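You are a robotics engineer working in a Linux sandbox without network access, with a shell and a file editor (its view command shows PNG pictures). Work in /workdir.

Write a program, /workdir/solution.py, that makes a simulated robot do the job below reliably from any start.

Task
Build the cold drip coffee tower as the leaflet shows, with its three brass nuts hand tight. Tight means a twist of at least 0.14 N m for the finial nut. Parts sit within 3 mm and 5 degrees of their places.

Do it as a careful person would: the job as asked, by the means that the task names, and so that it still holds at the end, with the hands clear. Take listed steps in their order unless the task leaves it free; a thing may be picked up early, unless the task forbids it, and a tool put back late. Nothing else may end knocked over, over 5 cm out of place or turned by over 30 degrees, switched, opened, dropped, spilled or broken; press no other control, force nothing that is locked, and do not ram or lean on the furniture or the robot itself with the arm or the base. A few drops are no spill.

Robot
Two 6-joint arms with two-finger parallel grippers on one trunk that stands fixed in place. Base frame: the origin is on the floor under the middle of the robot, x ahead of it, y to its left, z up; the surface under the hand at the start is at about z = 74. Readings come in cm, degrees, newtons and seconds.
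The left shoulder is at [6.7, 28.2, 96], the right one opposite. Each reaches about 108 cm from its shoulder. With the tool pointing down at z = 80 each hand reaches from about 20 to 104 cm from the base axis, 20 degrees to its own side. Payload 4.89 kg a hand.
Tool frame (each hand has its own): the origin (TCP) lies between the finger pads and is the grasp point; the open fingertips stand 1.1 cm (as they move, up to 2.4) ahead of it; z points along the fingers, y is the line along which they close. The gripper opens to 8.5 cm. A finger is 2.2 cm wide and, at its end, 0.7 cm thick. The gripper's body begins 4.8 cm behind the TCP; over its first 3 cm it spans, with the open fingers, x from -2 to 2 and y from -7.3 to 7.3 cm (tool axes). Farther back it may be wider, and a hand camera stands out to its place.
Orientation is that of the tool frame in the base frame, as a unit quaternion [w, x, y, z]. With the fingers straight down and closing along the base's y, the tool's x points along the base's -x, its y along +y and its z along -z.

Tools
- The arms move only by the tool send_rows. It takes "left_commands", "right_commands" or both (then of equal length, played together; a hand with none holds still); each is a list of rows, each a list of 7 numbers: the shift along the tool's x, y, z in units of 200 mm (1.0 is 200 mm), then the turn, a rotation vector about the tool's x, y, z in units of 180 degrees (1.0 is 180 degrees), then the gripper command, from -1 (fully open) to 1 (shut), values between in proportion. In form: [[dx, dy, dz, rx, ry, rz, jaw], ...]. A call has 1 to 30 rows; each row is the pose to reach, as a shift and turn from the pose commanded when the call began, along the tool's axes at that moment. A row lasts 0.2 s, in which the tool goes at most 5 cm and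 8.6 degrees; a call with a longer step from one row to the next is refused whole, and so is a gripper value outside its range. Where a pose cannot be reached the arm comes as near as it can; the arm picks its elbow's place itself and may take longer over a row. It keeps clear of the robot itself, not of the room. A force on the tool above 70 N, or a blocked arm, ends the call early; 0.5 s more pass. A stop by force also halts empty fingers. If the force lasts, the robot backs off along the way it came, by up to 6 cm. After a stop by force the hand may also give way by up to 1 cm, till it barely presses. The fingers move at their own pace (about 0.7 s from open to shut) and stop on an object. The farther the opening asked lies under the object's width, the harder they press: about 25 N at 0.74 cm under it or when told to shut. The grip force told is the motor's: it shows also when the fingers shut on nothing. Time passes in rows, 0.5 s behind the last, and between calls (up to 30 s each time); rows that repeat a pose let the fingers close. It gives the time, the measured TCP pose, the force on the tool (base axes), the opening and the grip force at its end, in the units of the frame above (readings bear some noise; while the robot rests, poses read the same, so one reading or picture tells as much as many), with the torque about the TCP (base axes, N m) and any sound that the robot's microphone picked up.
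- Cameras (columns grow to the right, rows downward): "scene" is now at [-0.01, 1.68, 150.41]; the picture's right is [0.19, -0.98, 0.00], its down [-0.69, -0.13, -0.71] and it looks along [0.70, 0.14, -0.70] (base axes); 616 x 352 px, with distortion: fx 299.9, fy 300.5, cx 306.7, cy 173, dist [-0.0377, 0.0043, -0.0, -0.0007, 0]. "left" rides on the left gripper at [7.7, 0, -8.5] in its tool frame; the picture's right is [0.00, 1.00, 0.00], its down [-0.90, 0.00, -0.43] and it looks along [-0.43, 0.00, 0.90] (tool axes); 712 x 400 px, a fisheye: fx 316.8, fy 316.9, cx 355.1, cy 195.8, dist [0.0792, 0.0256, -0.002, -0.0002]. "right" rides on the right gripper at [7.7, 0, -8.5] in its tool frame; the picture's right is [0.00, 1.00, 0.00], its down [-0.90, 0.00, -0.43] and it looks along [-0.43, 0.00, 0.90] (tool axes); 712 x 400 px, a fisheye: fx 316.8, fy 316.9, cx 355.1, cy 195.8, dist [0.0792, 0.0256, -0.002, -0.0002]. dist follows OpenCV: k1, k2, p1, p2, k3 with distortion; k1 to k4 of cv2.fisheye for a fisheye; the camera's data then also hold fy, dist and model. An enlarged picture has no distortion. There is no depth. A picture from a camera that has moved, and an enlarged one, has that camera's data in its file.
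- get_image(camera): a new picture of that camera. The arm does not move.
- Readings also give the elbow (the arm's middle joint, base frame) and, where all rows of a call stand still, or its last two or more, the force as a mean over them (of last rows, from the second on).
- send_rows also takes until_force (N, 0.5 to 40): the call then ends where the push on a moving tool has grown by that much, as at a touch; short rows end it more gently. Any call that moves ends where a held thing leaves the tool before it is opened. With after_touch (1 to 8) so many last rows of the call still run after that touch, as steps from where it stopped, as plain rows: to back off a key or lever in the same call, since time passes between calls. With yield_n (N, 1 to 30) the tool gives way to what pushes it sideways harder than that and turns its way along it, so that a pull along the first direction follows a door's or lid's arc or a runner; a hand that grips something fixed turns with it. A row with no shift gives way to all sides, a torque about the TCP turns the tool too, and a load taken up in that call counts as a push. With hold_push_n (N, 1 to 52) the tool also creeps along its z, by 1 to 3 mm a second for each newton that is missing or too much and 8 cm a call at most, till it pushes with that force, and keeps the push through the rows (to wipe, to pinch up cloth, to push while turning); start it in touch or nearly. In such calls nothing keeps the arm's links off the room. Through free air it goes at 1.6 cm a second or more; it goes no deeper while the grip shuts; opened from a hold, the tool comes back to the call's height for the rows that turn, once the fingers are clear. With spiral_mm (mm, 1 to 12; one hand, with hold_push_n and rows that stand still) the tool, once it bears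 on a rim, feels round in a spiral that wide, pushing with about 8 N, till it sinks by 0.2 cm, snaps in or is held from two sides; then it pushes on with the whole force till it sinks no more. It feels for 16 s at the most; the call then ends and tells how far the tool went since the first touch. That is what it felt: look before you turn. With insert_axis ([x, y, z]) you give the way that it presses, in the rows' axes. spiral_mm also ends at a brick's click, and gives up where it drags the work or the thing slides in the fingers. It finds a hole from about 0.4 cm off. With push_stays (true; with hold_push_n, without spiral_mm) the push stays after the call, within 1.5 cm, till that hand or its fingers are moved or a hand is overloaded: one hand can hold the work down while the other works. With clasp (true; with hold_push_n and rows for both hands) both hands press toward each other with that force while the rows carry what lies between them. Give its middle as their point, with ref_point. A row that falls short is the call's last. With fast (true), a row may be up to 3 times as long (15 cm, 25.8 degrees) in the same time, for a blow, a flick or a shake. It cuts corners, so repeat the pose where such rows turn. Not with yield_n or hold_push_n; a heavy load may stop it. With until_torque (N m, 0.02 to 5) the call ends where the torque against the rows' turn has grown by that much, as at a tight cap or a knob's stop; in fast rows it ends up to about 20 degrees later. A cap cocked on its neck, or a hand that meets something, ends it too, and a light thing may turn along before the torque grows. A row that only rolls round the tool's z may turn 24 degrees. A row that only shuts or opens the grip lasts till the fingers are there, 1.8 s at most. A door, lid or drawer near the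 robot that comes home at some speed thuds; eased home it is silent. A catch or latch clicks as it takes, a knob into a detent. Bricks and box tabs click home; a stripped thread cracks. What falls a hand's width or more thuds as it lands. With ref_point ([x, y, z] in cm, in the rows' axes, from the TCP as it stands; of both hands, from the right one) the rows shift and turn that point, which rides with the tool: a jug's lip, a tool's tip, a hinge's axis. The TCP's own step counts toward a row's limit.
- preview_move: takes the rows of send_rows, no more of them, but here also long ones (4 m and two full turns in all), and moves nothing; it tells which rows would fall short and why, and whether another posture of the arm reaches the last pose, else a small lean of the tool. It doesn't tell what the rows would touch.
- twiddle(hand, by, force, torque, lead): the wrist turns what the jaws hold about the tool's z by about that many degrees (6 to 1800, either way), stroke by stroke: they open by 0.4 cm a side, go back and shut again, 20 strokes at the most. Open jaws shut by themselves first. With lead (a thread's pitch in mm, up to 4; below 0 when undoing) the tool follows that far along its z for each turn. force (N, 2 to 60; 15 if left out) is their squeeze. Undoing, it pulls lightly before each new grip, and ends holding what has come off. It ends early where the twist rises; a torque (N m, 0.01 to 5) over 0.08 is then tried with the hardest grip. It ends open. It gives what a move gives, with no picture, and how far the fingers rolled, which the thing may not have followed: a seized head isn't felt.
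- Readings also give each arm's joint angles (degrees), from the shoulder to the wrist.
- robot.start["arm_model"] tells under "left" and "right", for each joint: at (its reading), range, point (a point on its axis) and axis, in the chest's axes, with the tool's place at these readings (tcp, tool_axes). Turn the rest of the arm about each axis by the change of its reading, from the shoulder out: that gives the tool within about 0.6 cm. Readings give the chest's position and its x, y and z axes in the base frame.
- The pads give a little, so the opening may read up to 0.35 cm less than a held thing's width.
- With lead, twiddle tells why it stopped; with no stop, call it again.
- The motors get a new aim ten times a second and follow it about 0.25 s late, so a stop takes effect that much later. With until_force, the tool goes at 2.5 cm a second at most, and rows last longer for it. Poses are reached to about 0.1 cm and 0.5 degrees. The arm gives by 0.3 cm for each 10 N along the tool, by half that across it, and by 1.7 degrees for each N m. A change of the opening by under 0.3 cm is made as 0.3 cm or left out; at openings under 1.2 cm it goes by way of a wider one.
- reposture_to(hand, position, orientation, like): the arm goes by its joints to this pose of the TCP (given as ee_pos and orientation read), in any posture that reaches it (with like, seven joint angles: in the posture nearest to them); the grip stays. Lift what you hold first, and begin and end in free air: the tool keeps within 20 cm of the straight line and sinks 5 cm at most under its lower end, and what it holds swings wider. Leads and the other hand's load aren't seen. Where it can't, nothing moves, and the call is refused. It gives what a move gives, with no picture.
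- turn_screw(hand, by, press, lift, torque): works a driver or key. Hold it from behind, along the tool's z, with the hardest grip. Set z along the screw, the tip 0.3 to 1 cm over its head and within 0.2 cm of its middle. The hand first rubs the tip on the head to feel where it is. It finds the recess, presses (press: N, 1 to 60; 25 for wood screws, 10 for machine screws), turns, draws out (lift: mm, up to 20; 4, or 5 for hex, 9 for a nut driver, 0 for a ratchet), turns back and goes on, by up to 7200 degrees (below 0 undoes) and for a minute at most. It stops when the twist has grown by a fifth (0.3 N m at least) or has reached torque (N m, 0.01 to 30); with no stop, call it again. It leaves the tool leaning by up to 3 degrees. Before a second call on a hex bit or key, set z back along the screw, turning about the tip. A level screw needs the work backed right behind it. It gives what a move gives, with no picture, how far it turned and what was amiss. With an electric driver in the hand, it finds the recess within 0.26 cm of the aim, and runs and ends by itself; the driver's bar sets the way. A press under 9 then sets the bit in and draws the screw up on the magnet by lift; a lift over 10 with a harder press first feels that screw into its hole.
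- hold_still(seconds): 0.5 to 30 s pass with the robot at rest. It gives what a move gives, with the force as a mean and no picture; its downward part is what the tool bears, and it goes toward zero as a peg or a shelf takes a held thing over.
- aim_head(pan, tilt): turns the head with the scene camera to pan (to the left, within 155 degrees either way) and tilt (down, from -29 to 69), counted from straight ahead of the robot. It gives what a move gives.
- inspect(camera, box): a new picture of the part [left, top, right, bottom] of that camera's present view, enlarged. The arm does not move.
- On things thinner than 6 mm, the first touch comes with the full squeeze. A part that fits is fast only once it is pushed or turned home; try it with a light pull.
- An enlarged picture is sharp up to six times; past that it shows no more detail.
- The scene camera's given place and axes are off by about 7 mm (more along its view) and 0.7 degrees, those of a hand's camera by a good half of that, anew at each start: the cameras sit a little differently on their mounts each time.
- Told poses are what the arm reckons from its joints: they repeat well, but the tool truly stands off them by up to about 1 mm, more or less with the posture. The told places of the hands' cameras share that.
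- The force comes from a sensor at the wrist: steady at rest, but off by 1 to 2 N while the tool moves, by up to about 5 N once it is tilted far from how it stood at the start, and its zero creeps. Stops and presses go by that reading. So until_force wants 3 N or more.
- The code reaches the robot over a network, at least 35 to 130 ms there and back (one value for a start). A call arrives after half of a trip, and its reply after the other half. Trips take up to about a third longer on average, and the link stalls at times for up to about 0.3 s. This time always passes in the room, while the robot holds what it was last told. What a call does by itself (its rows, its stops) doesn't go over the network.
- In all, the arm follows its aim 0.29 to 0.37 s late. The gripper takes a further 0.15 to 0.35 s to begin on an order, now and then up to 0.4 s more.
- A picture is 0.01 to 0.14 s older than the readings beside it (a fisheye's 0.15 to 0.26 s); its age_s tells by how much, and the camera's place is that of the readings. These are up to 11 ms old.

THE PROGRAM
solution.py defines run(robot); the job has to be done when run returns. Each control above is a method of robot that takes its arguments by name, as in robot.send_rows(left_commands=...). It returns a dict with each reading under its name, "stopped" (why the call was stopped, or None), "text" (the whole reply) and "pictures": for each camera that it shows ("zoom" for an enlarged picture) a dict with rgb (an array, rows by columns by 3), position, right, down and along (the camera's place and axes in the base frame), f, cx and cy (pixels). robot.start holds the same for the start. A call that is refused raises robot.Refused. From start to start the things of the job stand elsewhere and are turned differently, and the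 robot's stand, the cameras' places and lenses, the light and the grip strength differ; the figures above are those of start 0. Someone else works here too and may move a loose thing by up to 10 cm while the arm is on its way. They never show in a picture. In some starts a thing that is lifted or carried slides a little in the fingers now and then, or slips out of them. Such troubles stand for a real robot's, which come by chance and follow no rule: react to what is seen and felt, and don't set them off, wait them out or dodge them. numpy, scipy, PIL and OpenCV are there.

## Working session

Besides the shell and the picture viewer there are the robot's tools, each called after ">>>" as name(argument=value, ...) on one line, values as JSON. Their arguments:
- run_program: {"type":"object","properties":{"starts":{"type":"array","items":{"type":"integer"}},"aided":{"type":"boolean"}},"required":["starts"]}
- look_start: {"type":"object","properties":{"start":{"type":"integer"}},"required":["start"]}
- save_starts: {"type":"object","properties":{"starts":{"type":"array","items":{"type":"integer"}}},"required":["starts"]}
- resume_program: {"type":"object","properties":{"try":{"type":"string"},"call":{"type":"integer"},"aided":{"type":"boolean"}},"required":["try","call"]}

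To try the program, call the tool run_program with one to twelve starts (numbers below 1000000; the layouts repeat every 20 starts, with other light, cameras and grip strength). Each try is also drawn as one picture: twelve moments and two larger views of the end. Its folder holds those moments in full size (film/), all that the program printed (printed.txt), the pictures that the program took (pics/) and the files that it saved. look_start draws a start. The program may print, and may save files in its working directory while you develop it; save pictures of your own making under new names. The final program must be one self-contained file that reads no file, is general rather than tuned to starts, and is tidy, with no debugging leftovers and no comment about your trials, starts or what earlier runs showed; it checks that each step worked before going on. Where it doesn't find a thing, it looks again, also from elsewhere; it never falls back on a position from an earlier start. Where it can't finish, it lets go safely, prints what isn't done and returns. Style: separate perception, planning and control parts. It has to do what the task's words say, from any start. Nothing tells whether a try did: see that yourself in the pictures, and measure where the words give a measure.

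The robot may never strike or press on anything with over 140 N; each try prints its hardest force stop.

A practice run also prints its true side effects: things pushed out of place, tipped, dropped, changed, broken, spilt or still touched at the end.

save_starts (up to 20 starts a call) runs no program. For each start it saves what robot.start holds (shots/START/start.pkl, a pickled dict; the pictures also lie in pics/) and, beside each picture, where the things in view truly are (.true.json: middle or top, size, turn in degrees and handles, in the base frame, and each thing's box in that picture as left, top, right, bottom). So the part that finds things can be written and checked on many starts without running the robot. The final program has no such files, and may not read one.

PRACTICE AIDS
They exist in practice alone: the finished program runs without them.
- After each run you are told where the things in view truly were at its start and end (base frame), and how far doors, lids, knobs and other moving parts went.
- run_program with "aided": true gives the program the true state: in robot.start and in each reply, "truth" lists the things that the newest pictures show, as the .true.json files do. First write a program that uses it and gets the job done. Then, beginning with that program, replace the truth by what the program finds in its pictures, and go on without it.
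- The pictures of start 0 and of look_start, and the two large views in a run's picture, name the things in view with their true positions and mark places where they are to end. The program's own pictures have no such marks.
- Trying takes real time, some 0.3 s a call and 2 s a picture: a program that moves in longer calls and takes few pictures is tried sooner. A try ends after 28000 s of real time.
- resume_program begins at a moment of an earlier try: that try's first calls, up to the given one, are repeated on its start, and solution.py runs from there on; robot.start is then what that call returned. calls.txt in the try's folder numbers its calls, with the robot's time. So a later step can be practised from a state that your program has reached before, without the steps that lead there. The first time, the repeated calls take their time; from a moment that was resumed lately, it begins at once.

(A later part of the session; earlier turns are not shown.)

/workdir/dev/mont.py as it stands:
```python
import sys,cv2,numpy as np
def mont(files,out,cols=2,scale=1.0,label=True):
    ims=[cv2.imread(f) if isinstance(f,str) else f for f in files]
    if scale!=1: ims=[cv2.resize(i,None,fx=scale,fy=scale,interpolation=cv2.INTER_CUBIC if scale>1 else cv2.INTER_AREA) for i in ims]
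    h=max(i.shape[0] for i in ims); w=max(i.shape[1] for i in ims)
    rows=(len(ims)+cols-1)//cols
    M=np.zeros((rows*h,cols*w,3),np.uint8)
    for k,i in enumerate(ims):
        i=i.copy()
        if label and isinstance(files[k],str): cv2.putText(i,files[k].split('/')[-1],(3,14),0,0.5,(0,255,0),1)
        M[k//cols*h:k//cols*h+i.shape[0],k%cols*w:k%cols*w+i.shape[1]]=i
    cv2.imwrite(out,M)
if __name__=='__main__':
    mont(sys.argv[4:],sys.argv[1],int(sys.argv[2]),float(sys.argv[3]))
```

View /tmp/a.png

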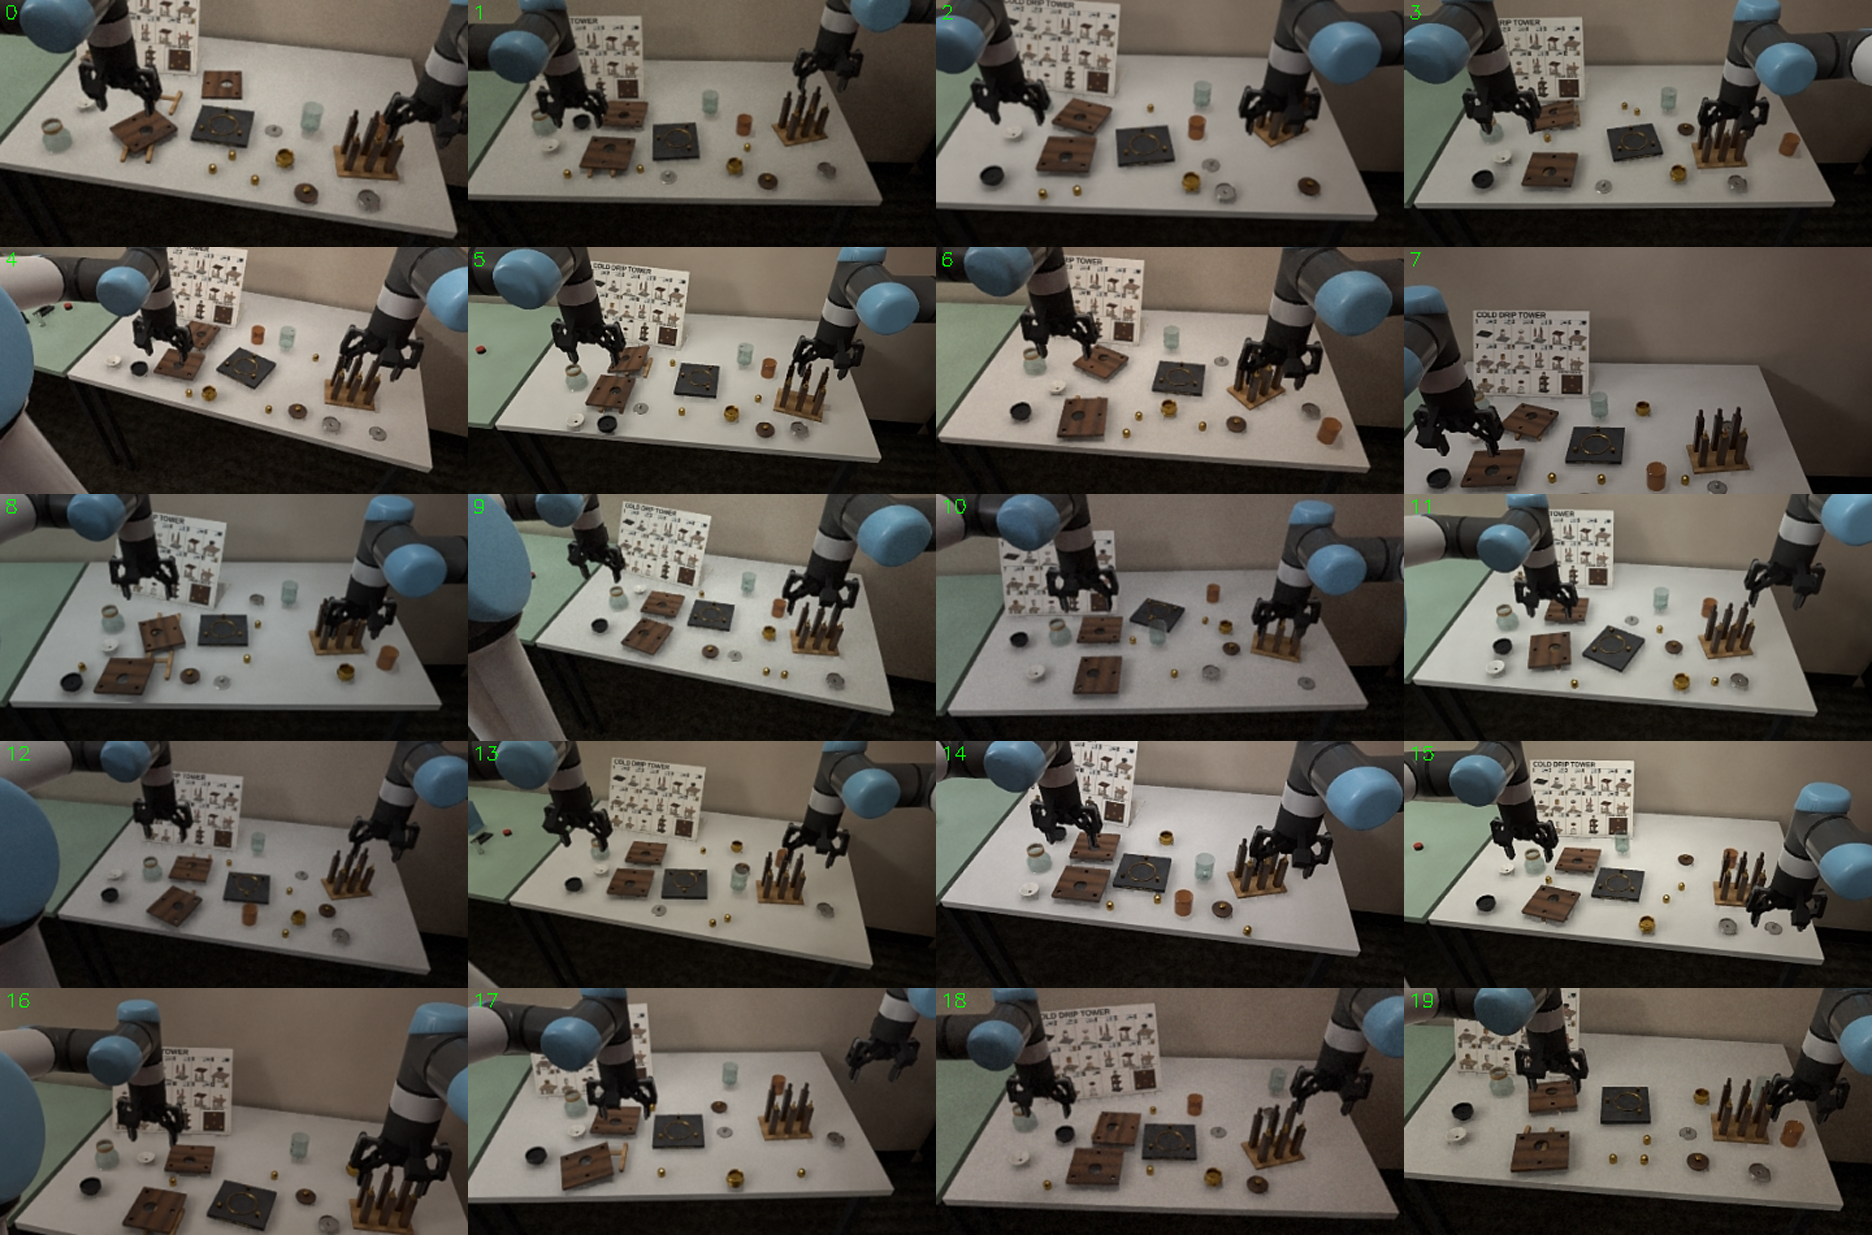

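```bash
cd /workdir; cat > dev/base.py <<'EOF'
import math, pickle, time
import numpy as np, cv2
from scipy.spatial.transform import Rotation as Rot

def q2R(q):
    return Rot.from_quat([q[1],q[2],q[3],q[0]]).as_matrix()
def Rz(a): 
    c,s=math.cos(math.radians(a)),math.sin(math.radians(a)); return np.array([[c,-s,0],[s,c,0],[0,0,1.]])
def Ry(a):
    c,s=math.cos(math.radians(a)),math.sin(math.radians(a)); return np.array([[c,0,s],[0,1.,0],[-s,0,c]])
def Rx(a):
    c,s=math.cos(math.radians(a)),math.sin(math.radians(a)); return np.array([[1.,0,0],[0,c,-s],[0,s,c]])
DOWN=np.diag([-1.,1.,-1.])
def toolR(yaw,pitch=0): return Rz(yaw)@Ry(-pitch)@DOWN
def wrap(a): return (a+180)%360-180
def unit(v): return v/np.linalg.norm(v)

class Kin:
    """q = heading, upper arm lean, elbow, wrist pitch, wrist swing, roll (own convention)"""
    def __init__(s,start,hand):
        m=start['arm_model'][hand]; c=np.array(start['chest position'])
        keep=[i for i,r in enumerate(m['range']) if r[1]>r[0]]
        s.keep=keep
        s.P=np.array(m['point'])[keep]+c; s.A=np.array([unit(np.array(m['axis'][i])) for i in keep]); s.at=np.array(m['at'])[keep]
        s.rng=np.array(m['range'])[keep]; s.tcp=np.array(m['tcp'])+c; s.R=np.array(m['tool_axes']).T
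    def fk(s,q):
        R=np.eye(3); t=np.zeros(3); pts=[]; ax=[]
        for P,A,d in zip(s.P,s.A,np.radians(q-s.at)):
            pts.append(R@P+t); ax.append(R@A)
            Ri=Rot.from_rotvec(A*d).as_matrix(); t=t+R@(P-Ri@P); R=R@Ri
        return R@s.tcp+t,R@s.R,np.array(pts),np.array(ax)
    def ik(s,p,R,q0):
        q=np.array(q0,float)
        for it in range(80):
            pp,RR,pts,ax=s.fk(q)
            e=np.r_[p-pp,20*Rot.from_matrix(R@RR.T).as_rotvec()]
            if np.linalg.norm(e)<0.01: return q
            J=np.vstack([np.cross(ax,pp-pts).T,20*ax.T])
            dq=np.degrees(np.linalg.solve(J.T@J+1.0*np.eye(6),J.T@e))
            dq*=min(1,20/np.abs(dq).max())
            q=q+dq; q[5]=wrap(q[5]); q[:5]=np.clip(q[:5],s.rng[:5,0],s.rng[:5,1])
        return None

def cam_axes(pic): return np.array([pic['right'],pic['down'],pic['along']],float).T
def project(pic,X):
    c=(np.asarray(X,float)-pic['position'])@cam_axes(pic)
    x,y=c[...,0]/c[...,2],c[...,1]/c[...,2]
    m=pic.get('model')
    if m=='fisheye':
        r=np.hypot(x,y)+1e-12; t=np.arctan2(np.hypot(c[...,0],c[...,1]),c[...,2]); k=pic['dist']
        td=t*(1+k[0]*t**2+k[1]*t**4+k[2]*t**6+k[3]*t**8); rr=np.hypot(c[...,0],c[...,1])+1e-12; x,y=c[...,0]*td/rr,c[...,1]*td/rr
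    elif m=='radial':
        k1,k2,p1,p2,k3=pic['dist']; r2=x*x+y*y; g=1+k1*r2+k2*r2**2+k3*r2**3
        x,y=x*g+2*p1*x*y+p2*(r2+2*x*x),y*g+p1*(r2+2*y*y)+2*p2*x*y
    return np.stack([pic['f']*x+pic['cx'],pic.get('fy',pic['f'])*y+pic['cy']],-1)

class Bot:
    def __init__(s,robot):
        s.r=robot; s.last=robot.start
        s.jaw={'left':-1,'right':-1}
        s.kin={h:Kin(robot.start,h) for h in s.jaw}
        s.log=[]
        s.mount={}
        for h in s.jaw:
            pic=dict(robot.start['pictures'][h]); p,R=s.pose(h)
            s.mount[h]=(R.T@(pic['position']-p),R.T@cam_axes(pic),pic)
    def pose(s,h):
        return np.array(s.last[h+'_ee_pos']),q2R(s.last[h+'_orientation'])
    def q(s,h): return np.array(s.last[h+'_joint angles'])[s.kin[h].keep]
    def rows(s,h,poses,**kw):
        while poses:
            p0,R0=s.pose(h)
            rows=[[*(R0.T@(p-p0)/20),*(Rot.from_matrix(R0.T@R).as_rotvec(degrees=True)/180),s.jaw[h]] for p,R in poses[:20]]
            poses=poses[20:]
            s.last=s.r.send_rows(**{h+'_commands':[[float(x) for x in r] for r in rows]},**kw)
            if s.last['stopped']: print('STOP',s.last['stopped']); break
        return s.last
    def move(s,h,p,R=None,jaw=None,step=4.0,hold=1,**kw):
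        if jaw is not None: s.jaw[h]=jaw
        p=np.array(p,float); p0,R0=s.pose(h)
        if R is None: R=R0
        rv=Rot.from_matrix(R0.T@R).as_rotvec(degrees=True)
        n=int(max(1,math.ceil(np.linalg.norm(p-p0)/step),math.ceil(np.linalg.norm(rv)/7.5)))
        poses=[(p0+(p-p0)*k/n,R0@Rot.from_rotvec(rv*k/n,degrees=True).as_matrix()) for k in range(1,n+1)]
        return s.rows(h,poses+[poses[-1]]*hold,**kw)
    def jmove(s,h,p,R,jaw=None):
        if jaw is not None: s.jaw[h]=jaw
        k=s.kin[h]; q0=s.q(h); p=np.array(p,float)
        q1=k.ik(p,R,q0)
        if q1 is None or abs(q1[5])>174: print('no ik',h,p,q1); return None
        n=4
        while True:
            P=[k.fk(q0+(q1-q0)*i/n)[:2] for i in range(n+1)]
            if max(np.linalg.norm(a[0]-b[0]) for a,b in zip(P,P[1:]))<4.2 and max(Rot.from_matrix(a[1].T@b[1]).magnitude() for a,b in zip(P,P[1:]))<math.radians(7.5): break
            n+=2
        s.rows(h,P[1:]+[(p,R)])
        return s.move(h,p,R)
    def grip(s,h,w):
        s.jaw[h]=float(np.clip(1-2*w/8.5,-1,1))
        s.last=s.r.send_rows(**{h+'_commands':[[0,0,0,0,0,0,s.jaw[h]]]}); return s.last
    def cam(s,h):
        p,R=s.pose(h); t,A,pic=s.mount[h]; d=dict(pic); M=R@A
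        d.update(position=p+R@t,right=M[:,0],down=M[:,1],along=M[:,2]); return d
    def keep(s,tag,h,r,key):
        pic=dict(r['pictures'][key]); pic.update(tag=tag,hand=h,pose={k:v for k,v in s.last.items() if k not in('pictures','text','arm_model','truth')},truth=r.get('truth')); s.log.append(pic); return pic
    def shot(s,h,tag=''):
        return s.keep(tag,h,s.r.get_image(camera=h),h)
    def zoom(s,h,c,rad,tag=''):
        c=np.array(c,float); cam=s.cam(h)
        d=np.array([[i,j,k] for i in(-1,0,1) for j in(-1,0,1) for k in(-1,0,1) if i or j or k],float); d/=np.linalg.norm(d,axis=1)[:,None]
        uv=project(cam,c+rad*d); lo=uv.min(0); hi=uv.max(0)
        box=[int(max(0,lo[0])),int(max(0,lo[1])),int(min(711,hi[0])),int(min(399,hi[1]))]
        try: return s.keep(tag,h,s.r.inspect(camera=h,box=box),'zoom')
        except s.r.Refused as e: print('refused',box,e)
    def zbox(s,h,box,tag=''):
        return s.keep(tag,h,s.r.inspect(camera=h,box=box),'zoom')
    def aim(s,h,c,dist,yaw,pitch,off=20):
        """pose whose camera sees c at dist, off degrees from tool z toward the fingers"""
        R=toolR(yaw,pitch); ray=R@np.array([-math.sin(math.radians(off)),0,math.cos(math.radians(off))])
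        return np.array(c)-dist*ray-R@np.array([7.7,0,-8.5]),R
    def save(s,name='log.pkl'):
        pickle.dump(s.log,open(name,'wb'))
EOF
cat > dev/e1.py <<'EOF'
def run(robot):
    b=Bot(robot)
    T=robot.start['truth']
    foot=np.array(T[0]['centre'])
    b.jmove('right',[45,-50,110],DOWN)
    for yaw in (-150,-100,-35,40,100):
        b.jmove('left',[foot[0]-2,foot[1]+2,96],toolR(yaw))
        print(yaw,b.q('left'))
        b.zoom('left',foot,11,'foot')
        if yaw==-35:
            b.shot('left','full')
            b.zbox('left',[170,225,290,345],'finger'); b.zbox('left',[430,225,550,345],'finger')
    for (d,yaw,pitch) in ((24,-30,0),(26,-30,25),(36,0,10),(30,-90,20)):
        p,R=b.aim('left',foot,d,yaw,pitch); b.jmove('left',p,R); b.zoom('left',foot,11,'foot')
    b.jmove('left',[55,45,108],DOWN)
    for yaw in (-100,-30,35,100,150):
        b.jmove('right',[foot[0]-4,foot[1]-6,98],toolR(yaw))
        print(yaw,b.q('right'))
        b.zoom('right',foot,11,'foot')
        if yaw==35:
            b.shot('right','full')
            b.zbox('right',[170,225,290,345],'finger'); b.zbox('right',[430,225,550,345],'finger')
    for (d,yaw,pitch) in ((26,30,10),(28,30,25),(36,0,10)):
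        p,R=b.aim('right',foot,d,yaw,pitch); b.jmove('right',p,R); b.zoom('right',foot,11,'foot')
    b.jmove('right',[45,-50,110],DOWN)
    b.last=robot.aim_head(pan=3,tilt=42)
    b.shot('scene','scene')
    b.zbox('scene',[170,110,320,220],'scene');b.zbox('scene',[290,110,440,220],'scene')
    b.save()
EOF
cat dev/base.py dev/e1.py > solution.py
```

```text
(no output)
```

>>> run_program(starts=[1], aided=true)

```text
start 1: the program ran to its end; ended at 94 s after 70 calls; force stops 0; side effects: none; picture: runs/006_start1/film.png
truly, at the start (base frame, cm): tower foot middle [80.5, 7.8, 75.7], turned 5.0 degrees; long column middle [88.1, -27.9, 82.2], turned -74.0 degrees; studded column middle [82.4, -29.6, 81.2], turned -74.0 degrees; long column middle [89.6, -32.9, 82.2], turned -74.0 degrees; studded column middle [83.8, -34.6, 81.2], turned -74.0 degrees; long column middle [91.1, -37.9, 82.2], turned -74.0 degrees; studded column middle [85.3, -39.6, 81.2], turned -74.0 degrees; tower shelf middle [73.8, 28.0, 76.0], turned 86.0 degrees; tower shelf middle [93.2, 26.2, 76.0], turned -93.0 degrees; carafe middle [86.5, 52.5, 78.0], turned 9.0 degrees; carafe funnel middle [77.0, 47.4, 75.0], turned -25.0 degrees; filter holder middle [88.7, 40.2, 75.5], turned 80.0 degrees; filter disc middle [65.8, 9.0, 75.1], turned -90.0 degrees; amber grounds barrel middle [86.7, -14.8, 76.9], turned 121.0 degrees; drip spreader middle [68.7, -38.2, 74.8], turned -71.0 degrees; drip valve middle [69.1, -10.6, 75.7], turned -46.0 degrees
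truly, at the end (base frame, cm): tower foot middle [80.5, 7.8, 75.7], turned 5.0 degrees; long column middle [88.1, -27.9, 82.2], turned -74.0 degrees; studded column middle [82.4, -29.6, 81.2], turned -74.0 degrees; long column middle [89.6, -32.9, 82.2], turned -74.0 degrees; studded column middle [83.8, -34.6, 81.2], turned -74.0 degrees; long column middle [91.1, -37.9, 82.2], turned -74.0 degrees; studded column middle [85.3, -39.6, 81.2], turned -74.0 degrees; tower shelf middle [73.8, 28.0, 76.0], turned 86.0 degrees; tower shelf middle [93.2, 26.2, 76.0], turned -93.0 degrees; carafe middle [86.5, 52.5, 78.0], turned 9.0 degrees; carafe funnel middle [77.0, 47.4, 75.0], turned -25.0 degrees; filter holder middle [88.7, 40.2, 75.5], turned 80.0 degrees; filter disc middle [65.8, 9.0, 75.1], turned -90.0 degrees; amber grounds barrel middle [86.7, -14.8, 76.9], turned 121.0 degrees; drip spreader middle [68.7, -38.2, 74.8], turned -71.0 degrees; drip valve middle [69.1, -10.6, 75.7], turned -46.0 degrees
-150 [  14.2   44.1   55.2   99.    89.8 -135.8]
-100 [ 14.2  43.9  55.5  99.4  90.  -85.8]
-35 [ 14.2  44.   55.3  99.4  90.  -20.8]
40 [14.2 44.  55.3 99.2 90.1 54.2]
100 [ 14.2  43.7  55.9 100.   90.  114.3]
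-100 [ 22.5  50.3  41.1  91.5  90.  122.4]
-30 [22.5 50.4 40.9 91.2 89.9 52.6]
35 [ 22.6  50.4  41.   91.4  90.2 -12.6]
100 [ 22.5  50.1  41.4  91.7  90.  -77.4]
150 [  22.5   50.5   40.7   91.1   89.9 -127.4]
```

```bash
cd /workdir; ls runs/ runs/006*; cat > dev/show.py <<'EOF'
import sys,pickle,cv2,glob; sys.path.insert(0,'/workdir/dev')
from mont import mont
def load(run):
    return pickle.load(open(glob.glob(f'/workdir/runs/{run}*/log.pkl')[0],'rb'))
if __name__=='__main__':
    L=load(sys.argv[1]); cols=int(sys.argv[2]); sc=float(sys.argv[3])
    idx=[int(x) for x in sys.argv[4:]] or range(len(L))
    ims=[]
    for i in idx:
        im=L[i]['rgb'][:,:,::-1].copy(); cv2.putText(im,f"{i} {L[i]['tag']}",(3,20),0,0.7,(0,255,0),2); ims.append(im)
    mont(ims,'/tmp/a.png',cols,sc)
EOF
python3 dev/show.py 006 5 0.5
```

```text
runs/:
002_start1
003_start0
004_start0
005_start0
006_start1

runs/006_start1:
calls.txt
film
film.png
log.pkl
pics
printed.txt
solution.py
```

View /tmp/a.png

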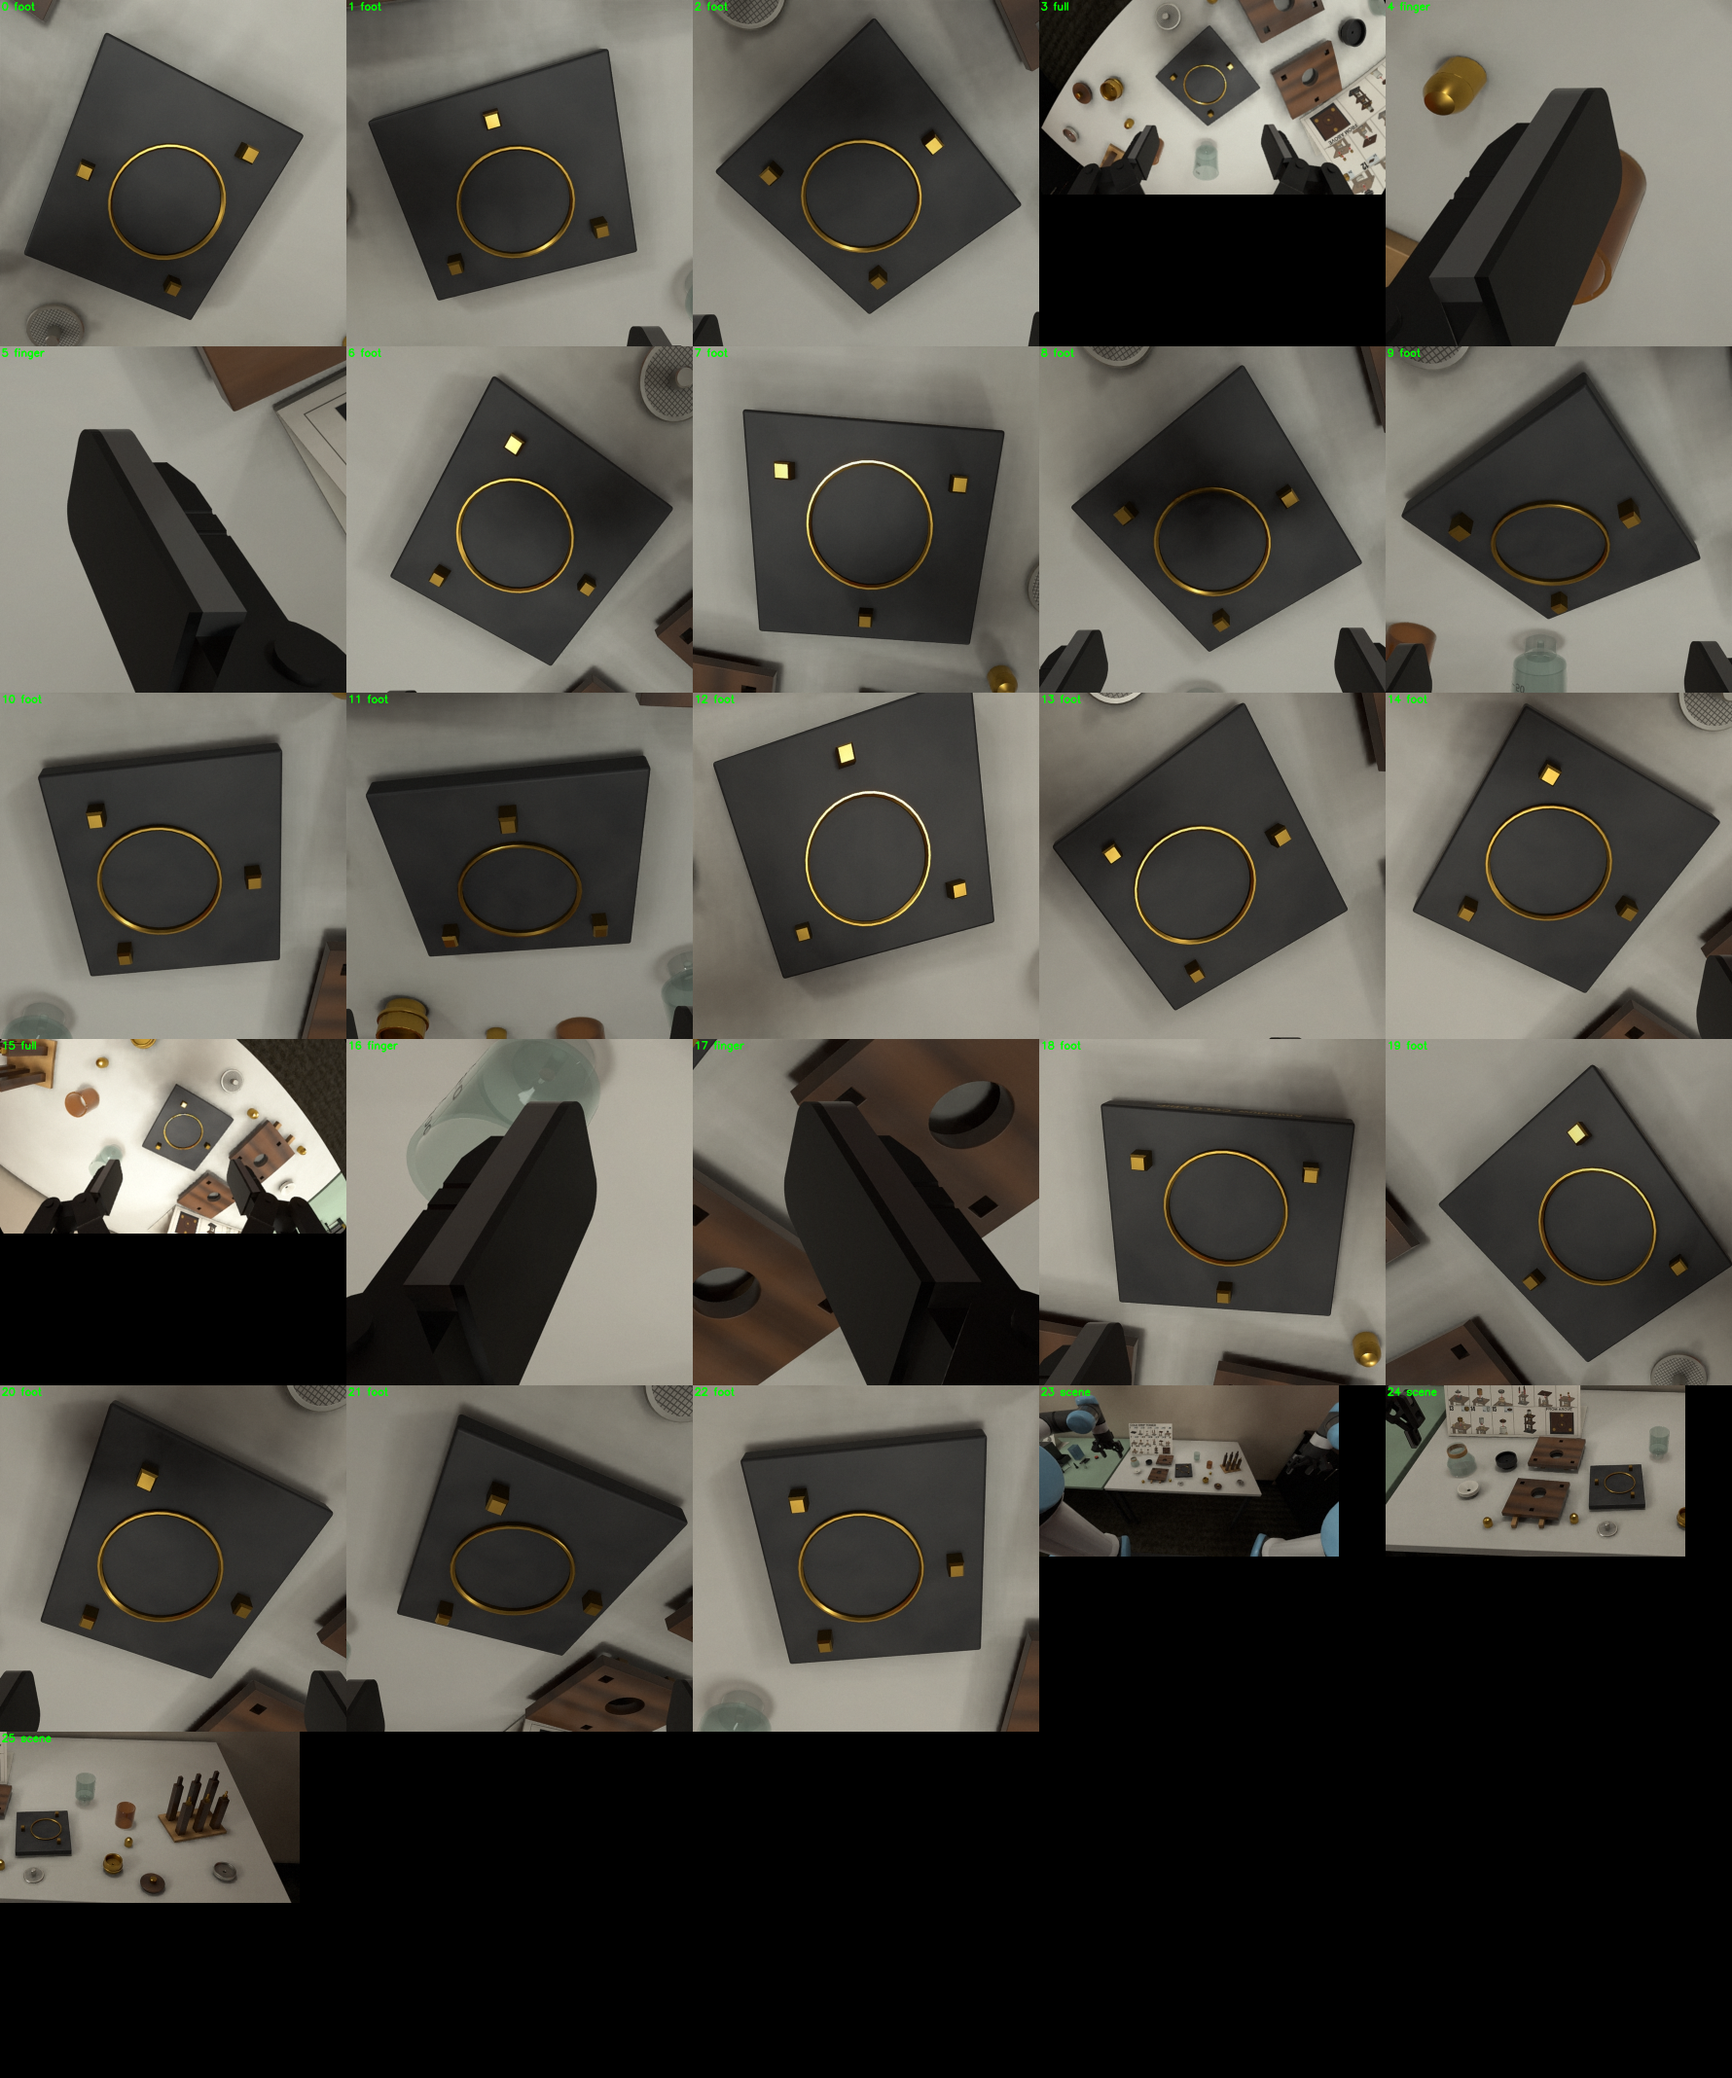

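```bash
cd /workdir; cat > /tmp/t.py <<'EOF'
exec(open('/workdir/dev/base.py').read())
import sys; sys.path.insert(0,'/workdir/dev')
from show import load
L=load('006')
def bp(pic,u,v,z):
    d=cam_axes(pic)@np.array([(u-pic['cx'])/pic['f'],(v-pic['cy'])/pic['f'],1]); return pic['position']+d*(z-pic['position'][2])/d[2]
k=2*1780/1750
for i,u,v,z,n in [(25,86,1806-1750,78,'glass'),(25,126,1835-1750,77,'bar'),(25,130,1862-1750,75.3,'nut'),(25,114,1882-1750,76,'valve'),(25,154,1903-1750,75,'lid'),(24,1503-1400,1538-1400,75.3,'nut'),(24,1590-1400,1534-1400,75.3,'nut')]:
    print(n,bp(L[i],u*k,v*k,z).round(1))
print([ (p['rgb'].shape,p['f']) for p in L[:6]], L[24]['rgb'].shape)
EOF
python3 /tmp/t.py
```

```text
glass [101.2  -2.6  78. ]
bar [ 89.3 -14.   77. ]
nut [ 80.  -14.6  75.3]
valve [71.8 -9.8 76. ]
lid [ 66.2 -19.3  75. ]
nut [67.8 40.6 75.3]
nut [70.3 19.  75.3]
[((712, 712, 3), 822.7), ((712, 712, 3), 865.7), ((712, 712, 3), 892.8), ((400, 712, 3), 316.8), ((712, 712, 3), 1514.9), ((712, 712, 3), 1479.7)] (353, 616, 3)
```

```bash
cd /workdir; cat > dev/e1.py <<'EOF'
def run(robot):
    b=Bot(robot)
    T={t['name']:np.array(t['centre']) for t in robot.start['truth']}
    home={'left':[45,50,110],'right':[45,-50,110]}
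    items=[('left','carafe',T['carafe'],5.5,81.0,0),('left','funnel',T['carafe funnel'],4,76.4,0),('left','holder',T['filter holder'],4.2,76.6,30),('left','disc',T['filter disc'],4,77.0,0),('left','nut',[67.7,18.2,75.3],3,77,0),
      ('right','barrel',T['amber grounds barrel'],4.5,79,0),('right','spreader',T['drip spreader'],4,76.3,0),('right','valve',T['drip valve'],4,77,0),('right','lid',[63.6,-20,75.2],4.5,77.6,0),
      ('right','long',[88.1,-27.9,82.2],8,85.5,-74),('right','stud',[82.4,-29.6,81.2],7,83,-74)]
    b.jmove('right',home['right'],DOWN)
    for h,name,c,rad,gz,gy in items:
        o='right' if h=='left' else 'left'; sg=1 if h=='left' else -1
        c=np.array(c,float)
        b.jmove(o,home[o],DOWN)
        col=name in('long','stud')
        for d,yaw,pitch,off in ((30 if col else 22,0,0,4),(32 if col else 24,0,25,24)):
            p,R=b.aim(h,c,d,yaw,pitch,off)
            if p[2]<(94 if h=='right' else 86): p,R=b.aim(h,c,d+12,yaw,pitch,off)
            b.move(h,b.pose(h)[0]*[1,1,0]+[0,0,max(96,b.pose(h)[0][2])])
            b.jmove(h,p,R); b.zoom(h,c,rad,name)
        R=toolR(gy)
        b.jmove(h,[c[0],c[1],94 if h=='right' else 88],R)
        b.grip(h,3.4 if col else 8.5)
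        b.move(h,[c[0],c[1],gz],R,step=2)
        r=b.grip(h,0); print(name,'width',r[h+'_width'],r[h+'_grasp_force'],r[h+'_ee_pos'])
        f0=r[h+'_contact_force']
        b.move(h,[c[0],c[1],gz+(3 if col else 10)],R,step=2)
        if col: b.move(h,[c[0]-1,c[1],gz+17],R,step=2)
        b.shot(h,name+' held')
        P=np.array([66,sg*8,108.])
        b.jmove(h,P,toolR(-sg*50))
        r=robot.hold_still(seconds=1); print('  force',r[h+'_contact_force'],r[h+'_width'])
        cc=P+[0,0,c[2]-gz]
        for d,pitch in ((22,70),(22,105)):
            p,R2=b.aim(o,cc,d+(6 if col else 0),sg*50,pitch,20)
            b.jmove(o,p,R2); b.zoom(o,cc,rad,name+' side')
        b.jmove(o,home[o],DOWN)
        b.jmove(h,[c[0],c[1],gz+(17 if col else 10)],R)
        b.move(h,[c[0],c[1],gz+3],R,step=2)
        b.move(h,[c[0],c[1],gz],R,step=1,until_force=8)
        b.grip(h,3.4 if col else 8.5)
        b.move(h,[c[0],c[1],96],R); b.grip(h,8.5)
        b.save()
    h='right'; c=np.array([98.2,-3.6,78])
    for d,yaw,pitch,off in ((30,20,15,10),(34,20,35,24),(36,20,45,28)):
        p,R=b.aim(h,c,d,yaw,pitch,off); b.jmove(h,p,R); b.zoom(h,c,6,'glass')
    b.jmove(h,home[h],DOWN)
    h='left'; c=np.array([73.8,28.0,76.0])
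    for d,yaw,pitch,off in ((26,0,0,4),(26,-90,0,10),(30,0,25,20)):
        p,R=b.aim(h,c,d,yaw,pitch,off); b.jmove(h,p,R); b.zoom(h,c,10,'shelf')
    b.save()
EOF
cat dev/base.py dev/e1.py > solution.py
```

```text
(no output)
```

>>> run_program(starts=[1], aided=true)

```text
start 1: the program ran to its end; ended at 664 s after 408 calls; force stops 0; side effects: none; picture: runs/007_start1/film.png
truly, at the start (base frame, cm): tower foot middle [80.5, 7.8, 75.7], turned 5.0 degrees; long column middle [88.1, -27.9, 82.2], turned -74.0 degrees; studded column middle [82.4, -29.6, 81.2], turned -74.0 degrees; long column middle [89.6, -32.9, 82.2], turned -74.0 degrees; studded column middle [83.8, -34.6, 81.2], turned -74.0 degrees; long column middle [91.1, -37.9, 82.2], turned -74.0 degrees; studded column middle [85.3, -39.6, 81.2], turned -74.0 degrees; tower shelf middle [73.8, 28.0, 76.0], turned 86.0 degrees; tower shelf middle [93.2, 26.2, 76.0], turned -93.0 degrees; carafe middle [86.5, 52.5, 78.0], turned 9.0 degrees; carafe funnel middle [77.0, 47.4, 75.0], turned -25.0 degrees; filter holder middle [88.7, 40.2, 75.5], turned 80.0 degrees; filter disc middle [65.8, 9.0, 75.1], turned -90.0 degrees; amber grounds barrel middle [86.7, -14.8, 76.9], turned 121.0 degrees; drip spreader middle [68.7, -38.2, 74.8], turned -71.0 degrees; drip valve middle [69.1, -10.6, 75.7], turned -46.0 degrees
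truly, at the end (base frame, cm): tower foot middle [80.5, 7.8, 75.7], turned 5.0 degrees; long column middle [88.1, -28.0, 82.2], turned -74.0 degrees; studded column middle [82.3, -29.6, 81.2], turned -74.0 degrees; long column middle [89.6, -32.9, 82.2], turned -74.0 degrees; studded column middle [83.8, -34.6, 81.2], turned -74.0 degrees; long column middle [91.0, -37.9, 82.2], turned -74.0 degrees; studded column middle [85.3, -39.6, 81.2], turned -74.0 degrees; tower shelf middle [74.1, 27.0, 76.0], turned 84.0 degrees; tower shelf middle [93.2, 26.2, 76.0], turned -93.0 degrees; carafe middle [86.5, 52.5, 78.0], turned 12.0 degrees; carafe funnel middle [76.9, 47.4, 75.0], turned -35.0 degrees; filter holder middle [88.6, 40.1, 75.5], turned 81.0 degrees; filter disc middle [65.8, 9.0, 75.1], turned -90.0 degrees; amber grounds barrel middle [86.7, -14.9, 76.9], turned 121.0 degrees; drip spreader middle [68.7, -38.2, 74.8], turned -72.0 degrees; drip valve middle [69.1, -10.6, 75.7], turned -50.0 degrees
carafe width 5.12 38.5 [86.54, 52.53, 81.33]
  force [0.3, 0.9, -1.7] 5.08
STOP stopped in row 5 (left hand): the force on the tool changed by as much as was asked; the commanded pose now lies on the row's line, as far along as the tool got
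funnel width 5.36 38.4 [77.01, 47.4, 76.4]
  force [-0.3, 1.2, -0.9] 5.32
holder width 5.92 38.4 [88.77, 40.19, 76.58]
  force [-0.4, 0.6, -0.7] 5.92
disc width 1.2 38.4 [65.8, 8.95, 76.97]
  force [0.1, 0.8, -1.5] 1.2
nut width 2.12 38.5 [67.74, 18.2, 77.62]
  force [-0.2, 0.0, -1.3] 2.12
STOP stopped in row 4 (left hand): the force on the tool changed by as much as was asked; the commanded pose now lies on the row's line, as far along as the tool got
no ik right [ 92.02827989 -14.8        102.31717771] None
barrel width 5.12 38.6 [86.72, -14.8, 79.01]
  force [0.1, -0.2, -1.2] 5.12
spreader width 5.36 38.4 [68.69, -38.18, 76.37]
  force [0.3, -0.1, -0.5] 5.4
STOP stopped in row 4 (right hand): the force on the tool changed by as much as was asked; the commanded pose now lies on the row's line, as far along as the tool got
valve width 5.01 39.5 [69.12, -10.55, 77.0]
  force [-0.3, -0.2, -0.9] 4.97
lid width 1.6 38.5 [63.58, -20.0, 77.84]
  force [0.0, 0.0, -0.5] 1.6
no ik right [ 93.70730579 -27.9        103.62692151] None
long width 2.0 38.4 [88.08, -27.91, 85.52]
  force [1.0, -0.1, -0.1] 2.0
no ik left [55.25336613  4.80733952 98.27745053] None
stud width 2.0 38.9 [82.39, -29.62, 82.98]
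  force [0.9, -0.8, -0.3] 2.0
no ik left [55.25336613  4.80733952 99.77745053] None
no ik right [95.34243505 -4.64006859 98.97177073] None
refused [550, 0, 686, -6] -6 is not a number from 0 to 400
```

```bash
cd /workdir; python3 dev/show.py 007 10 0.27
```

```text
(no output)
```

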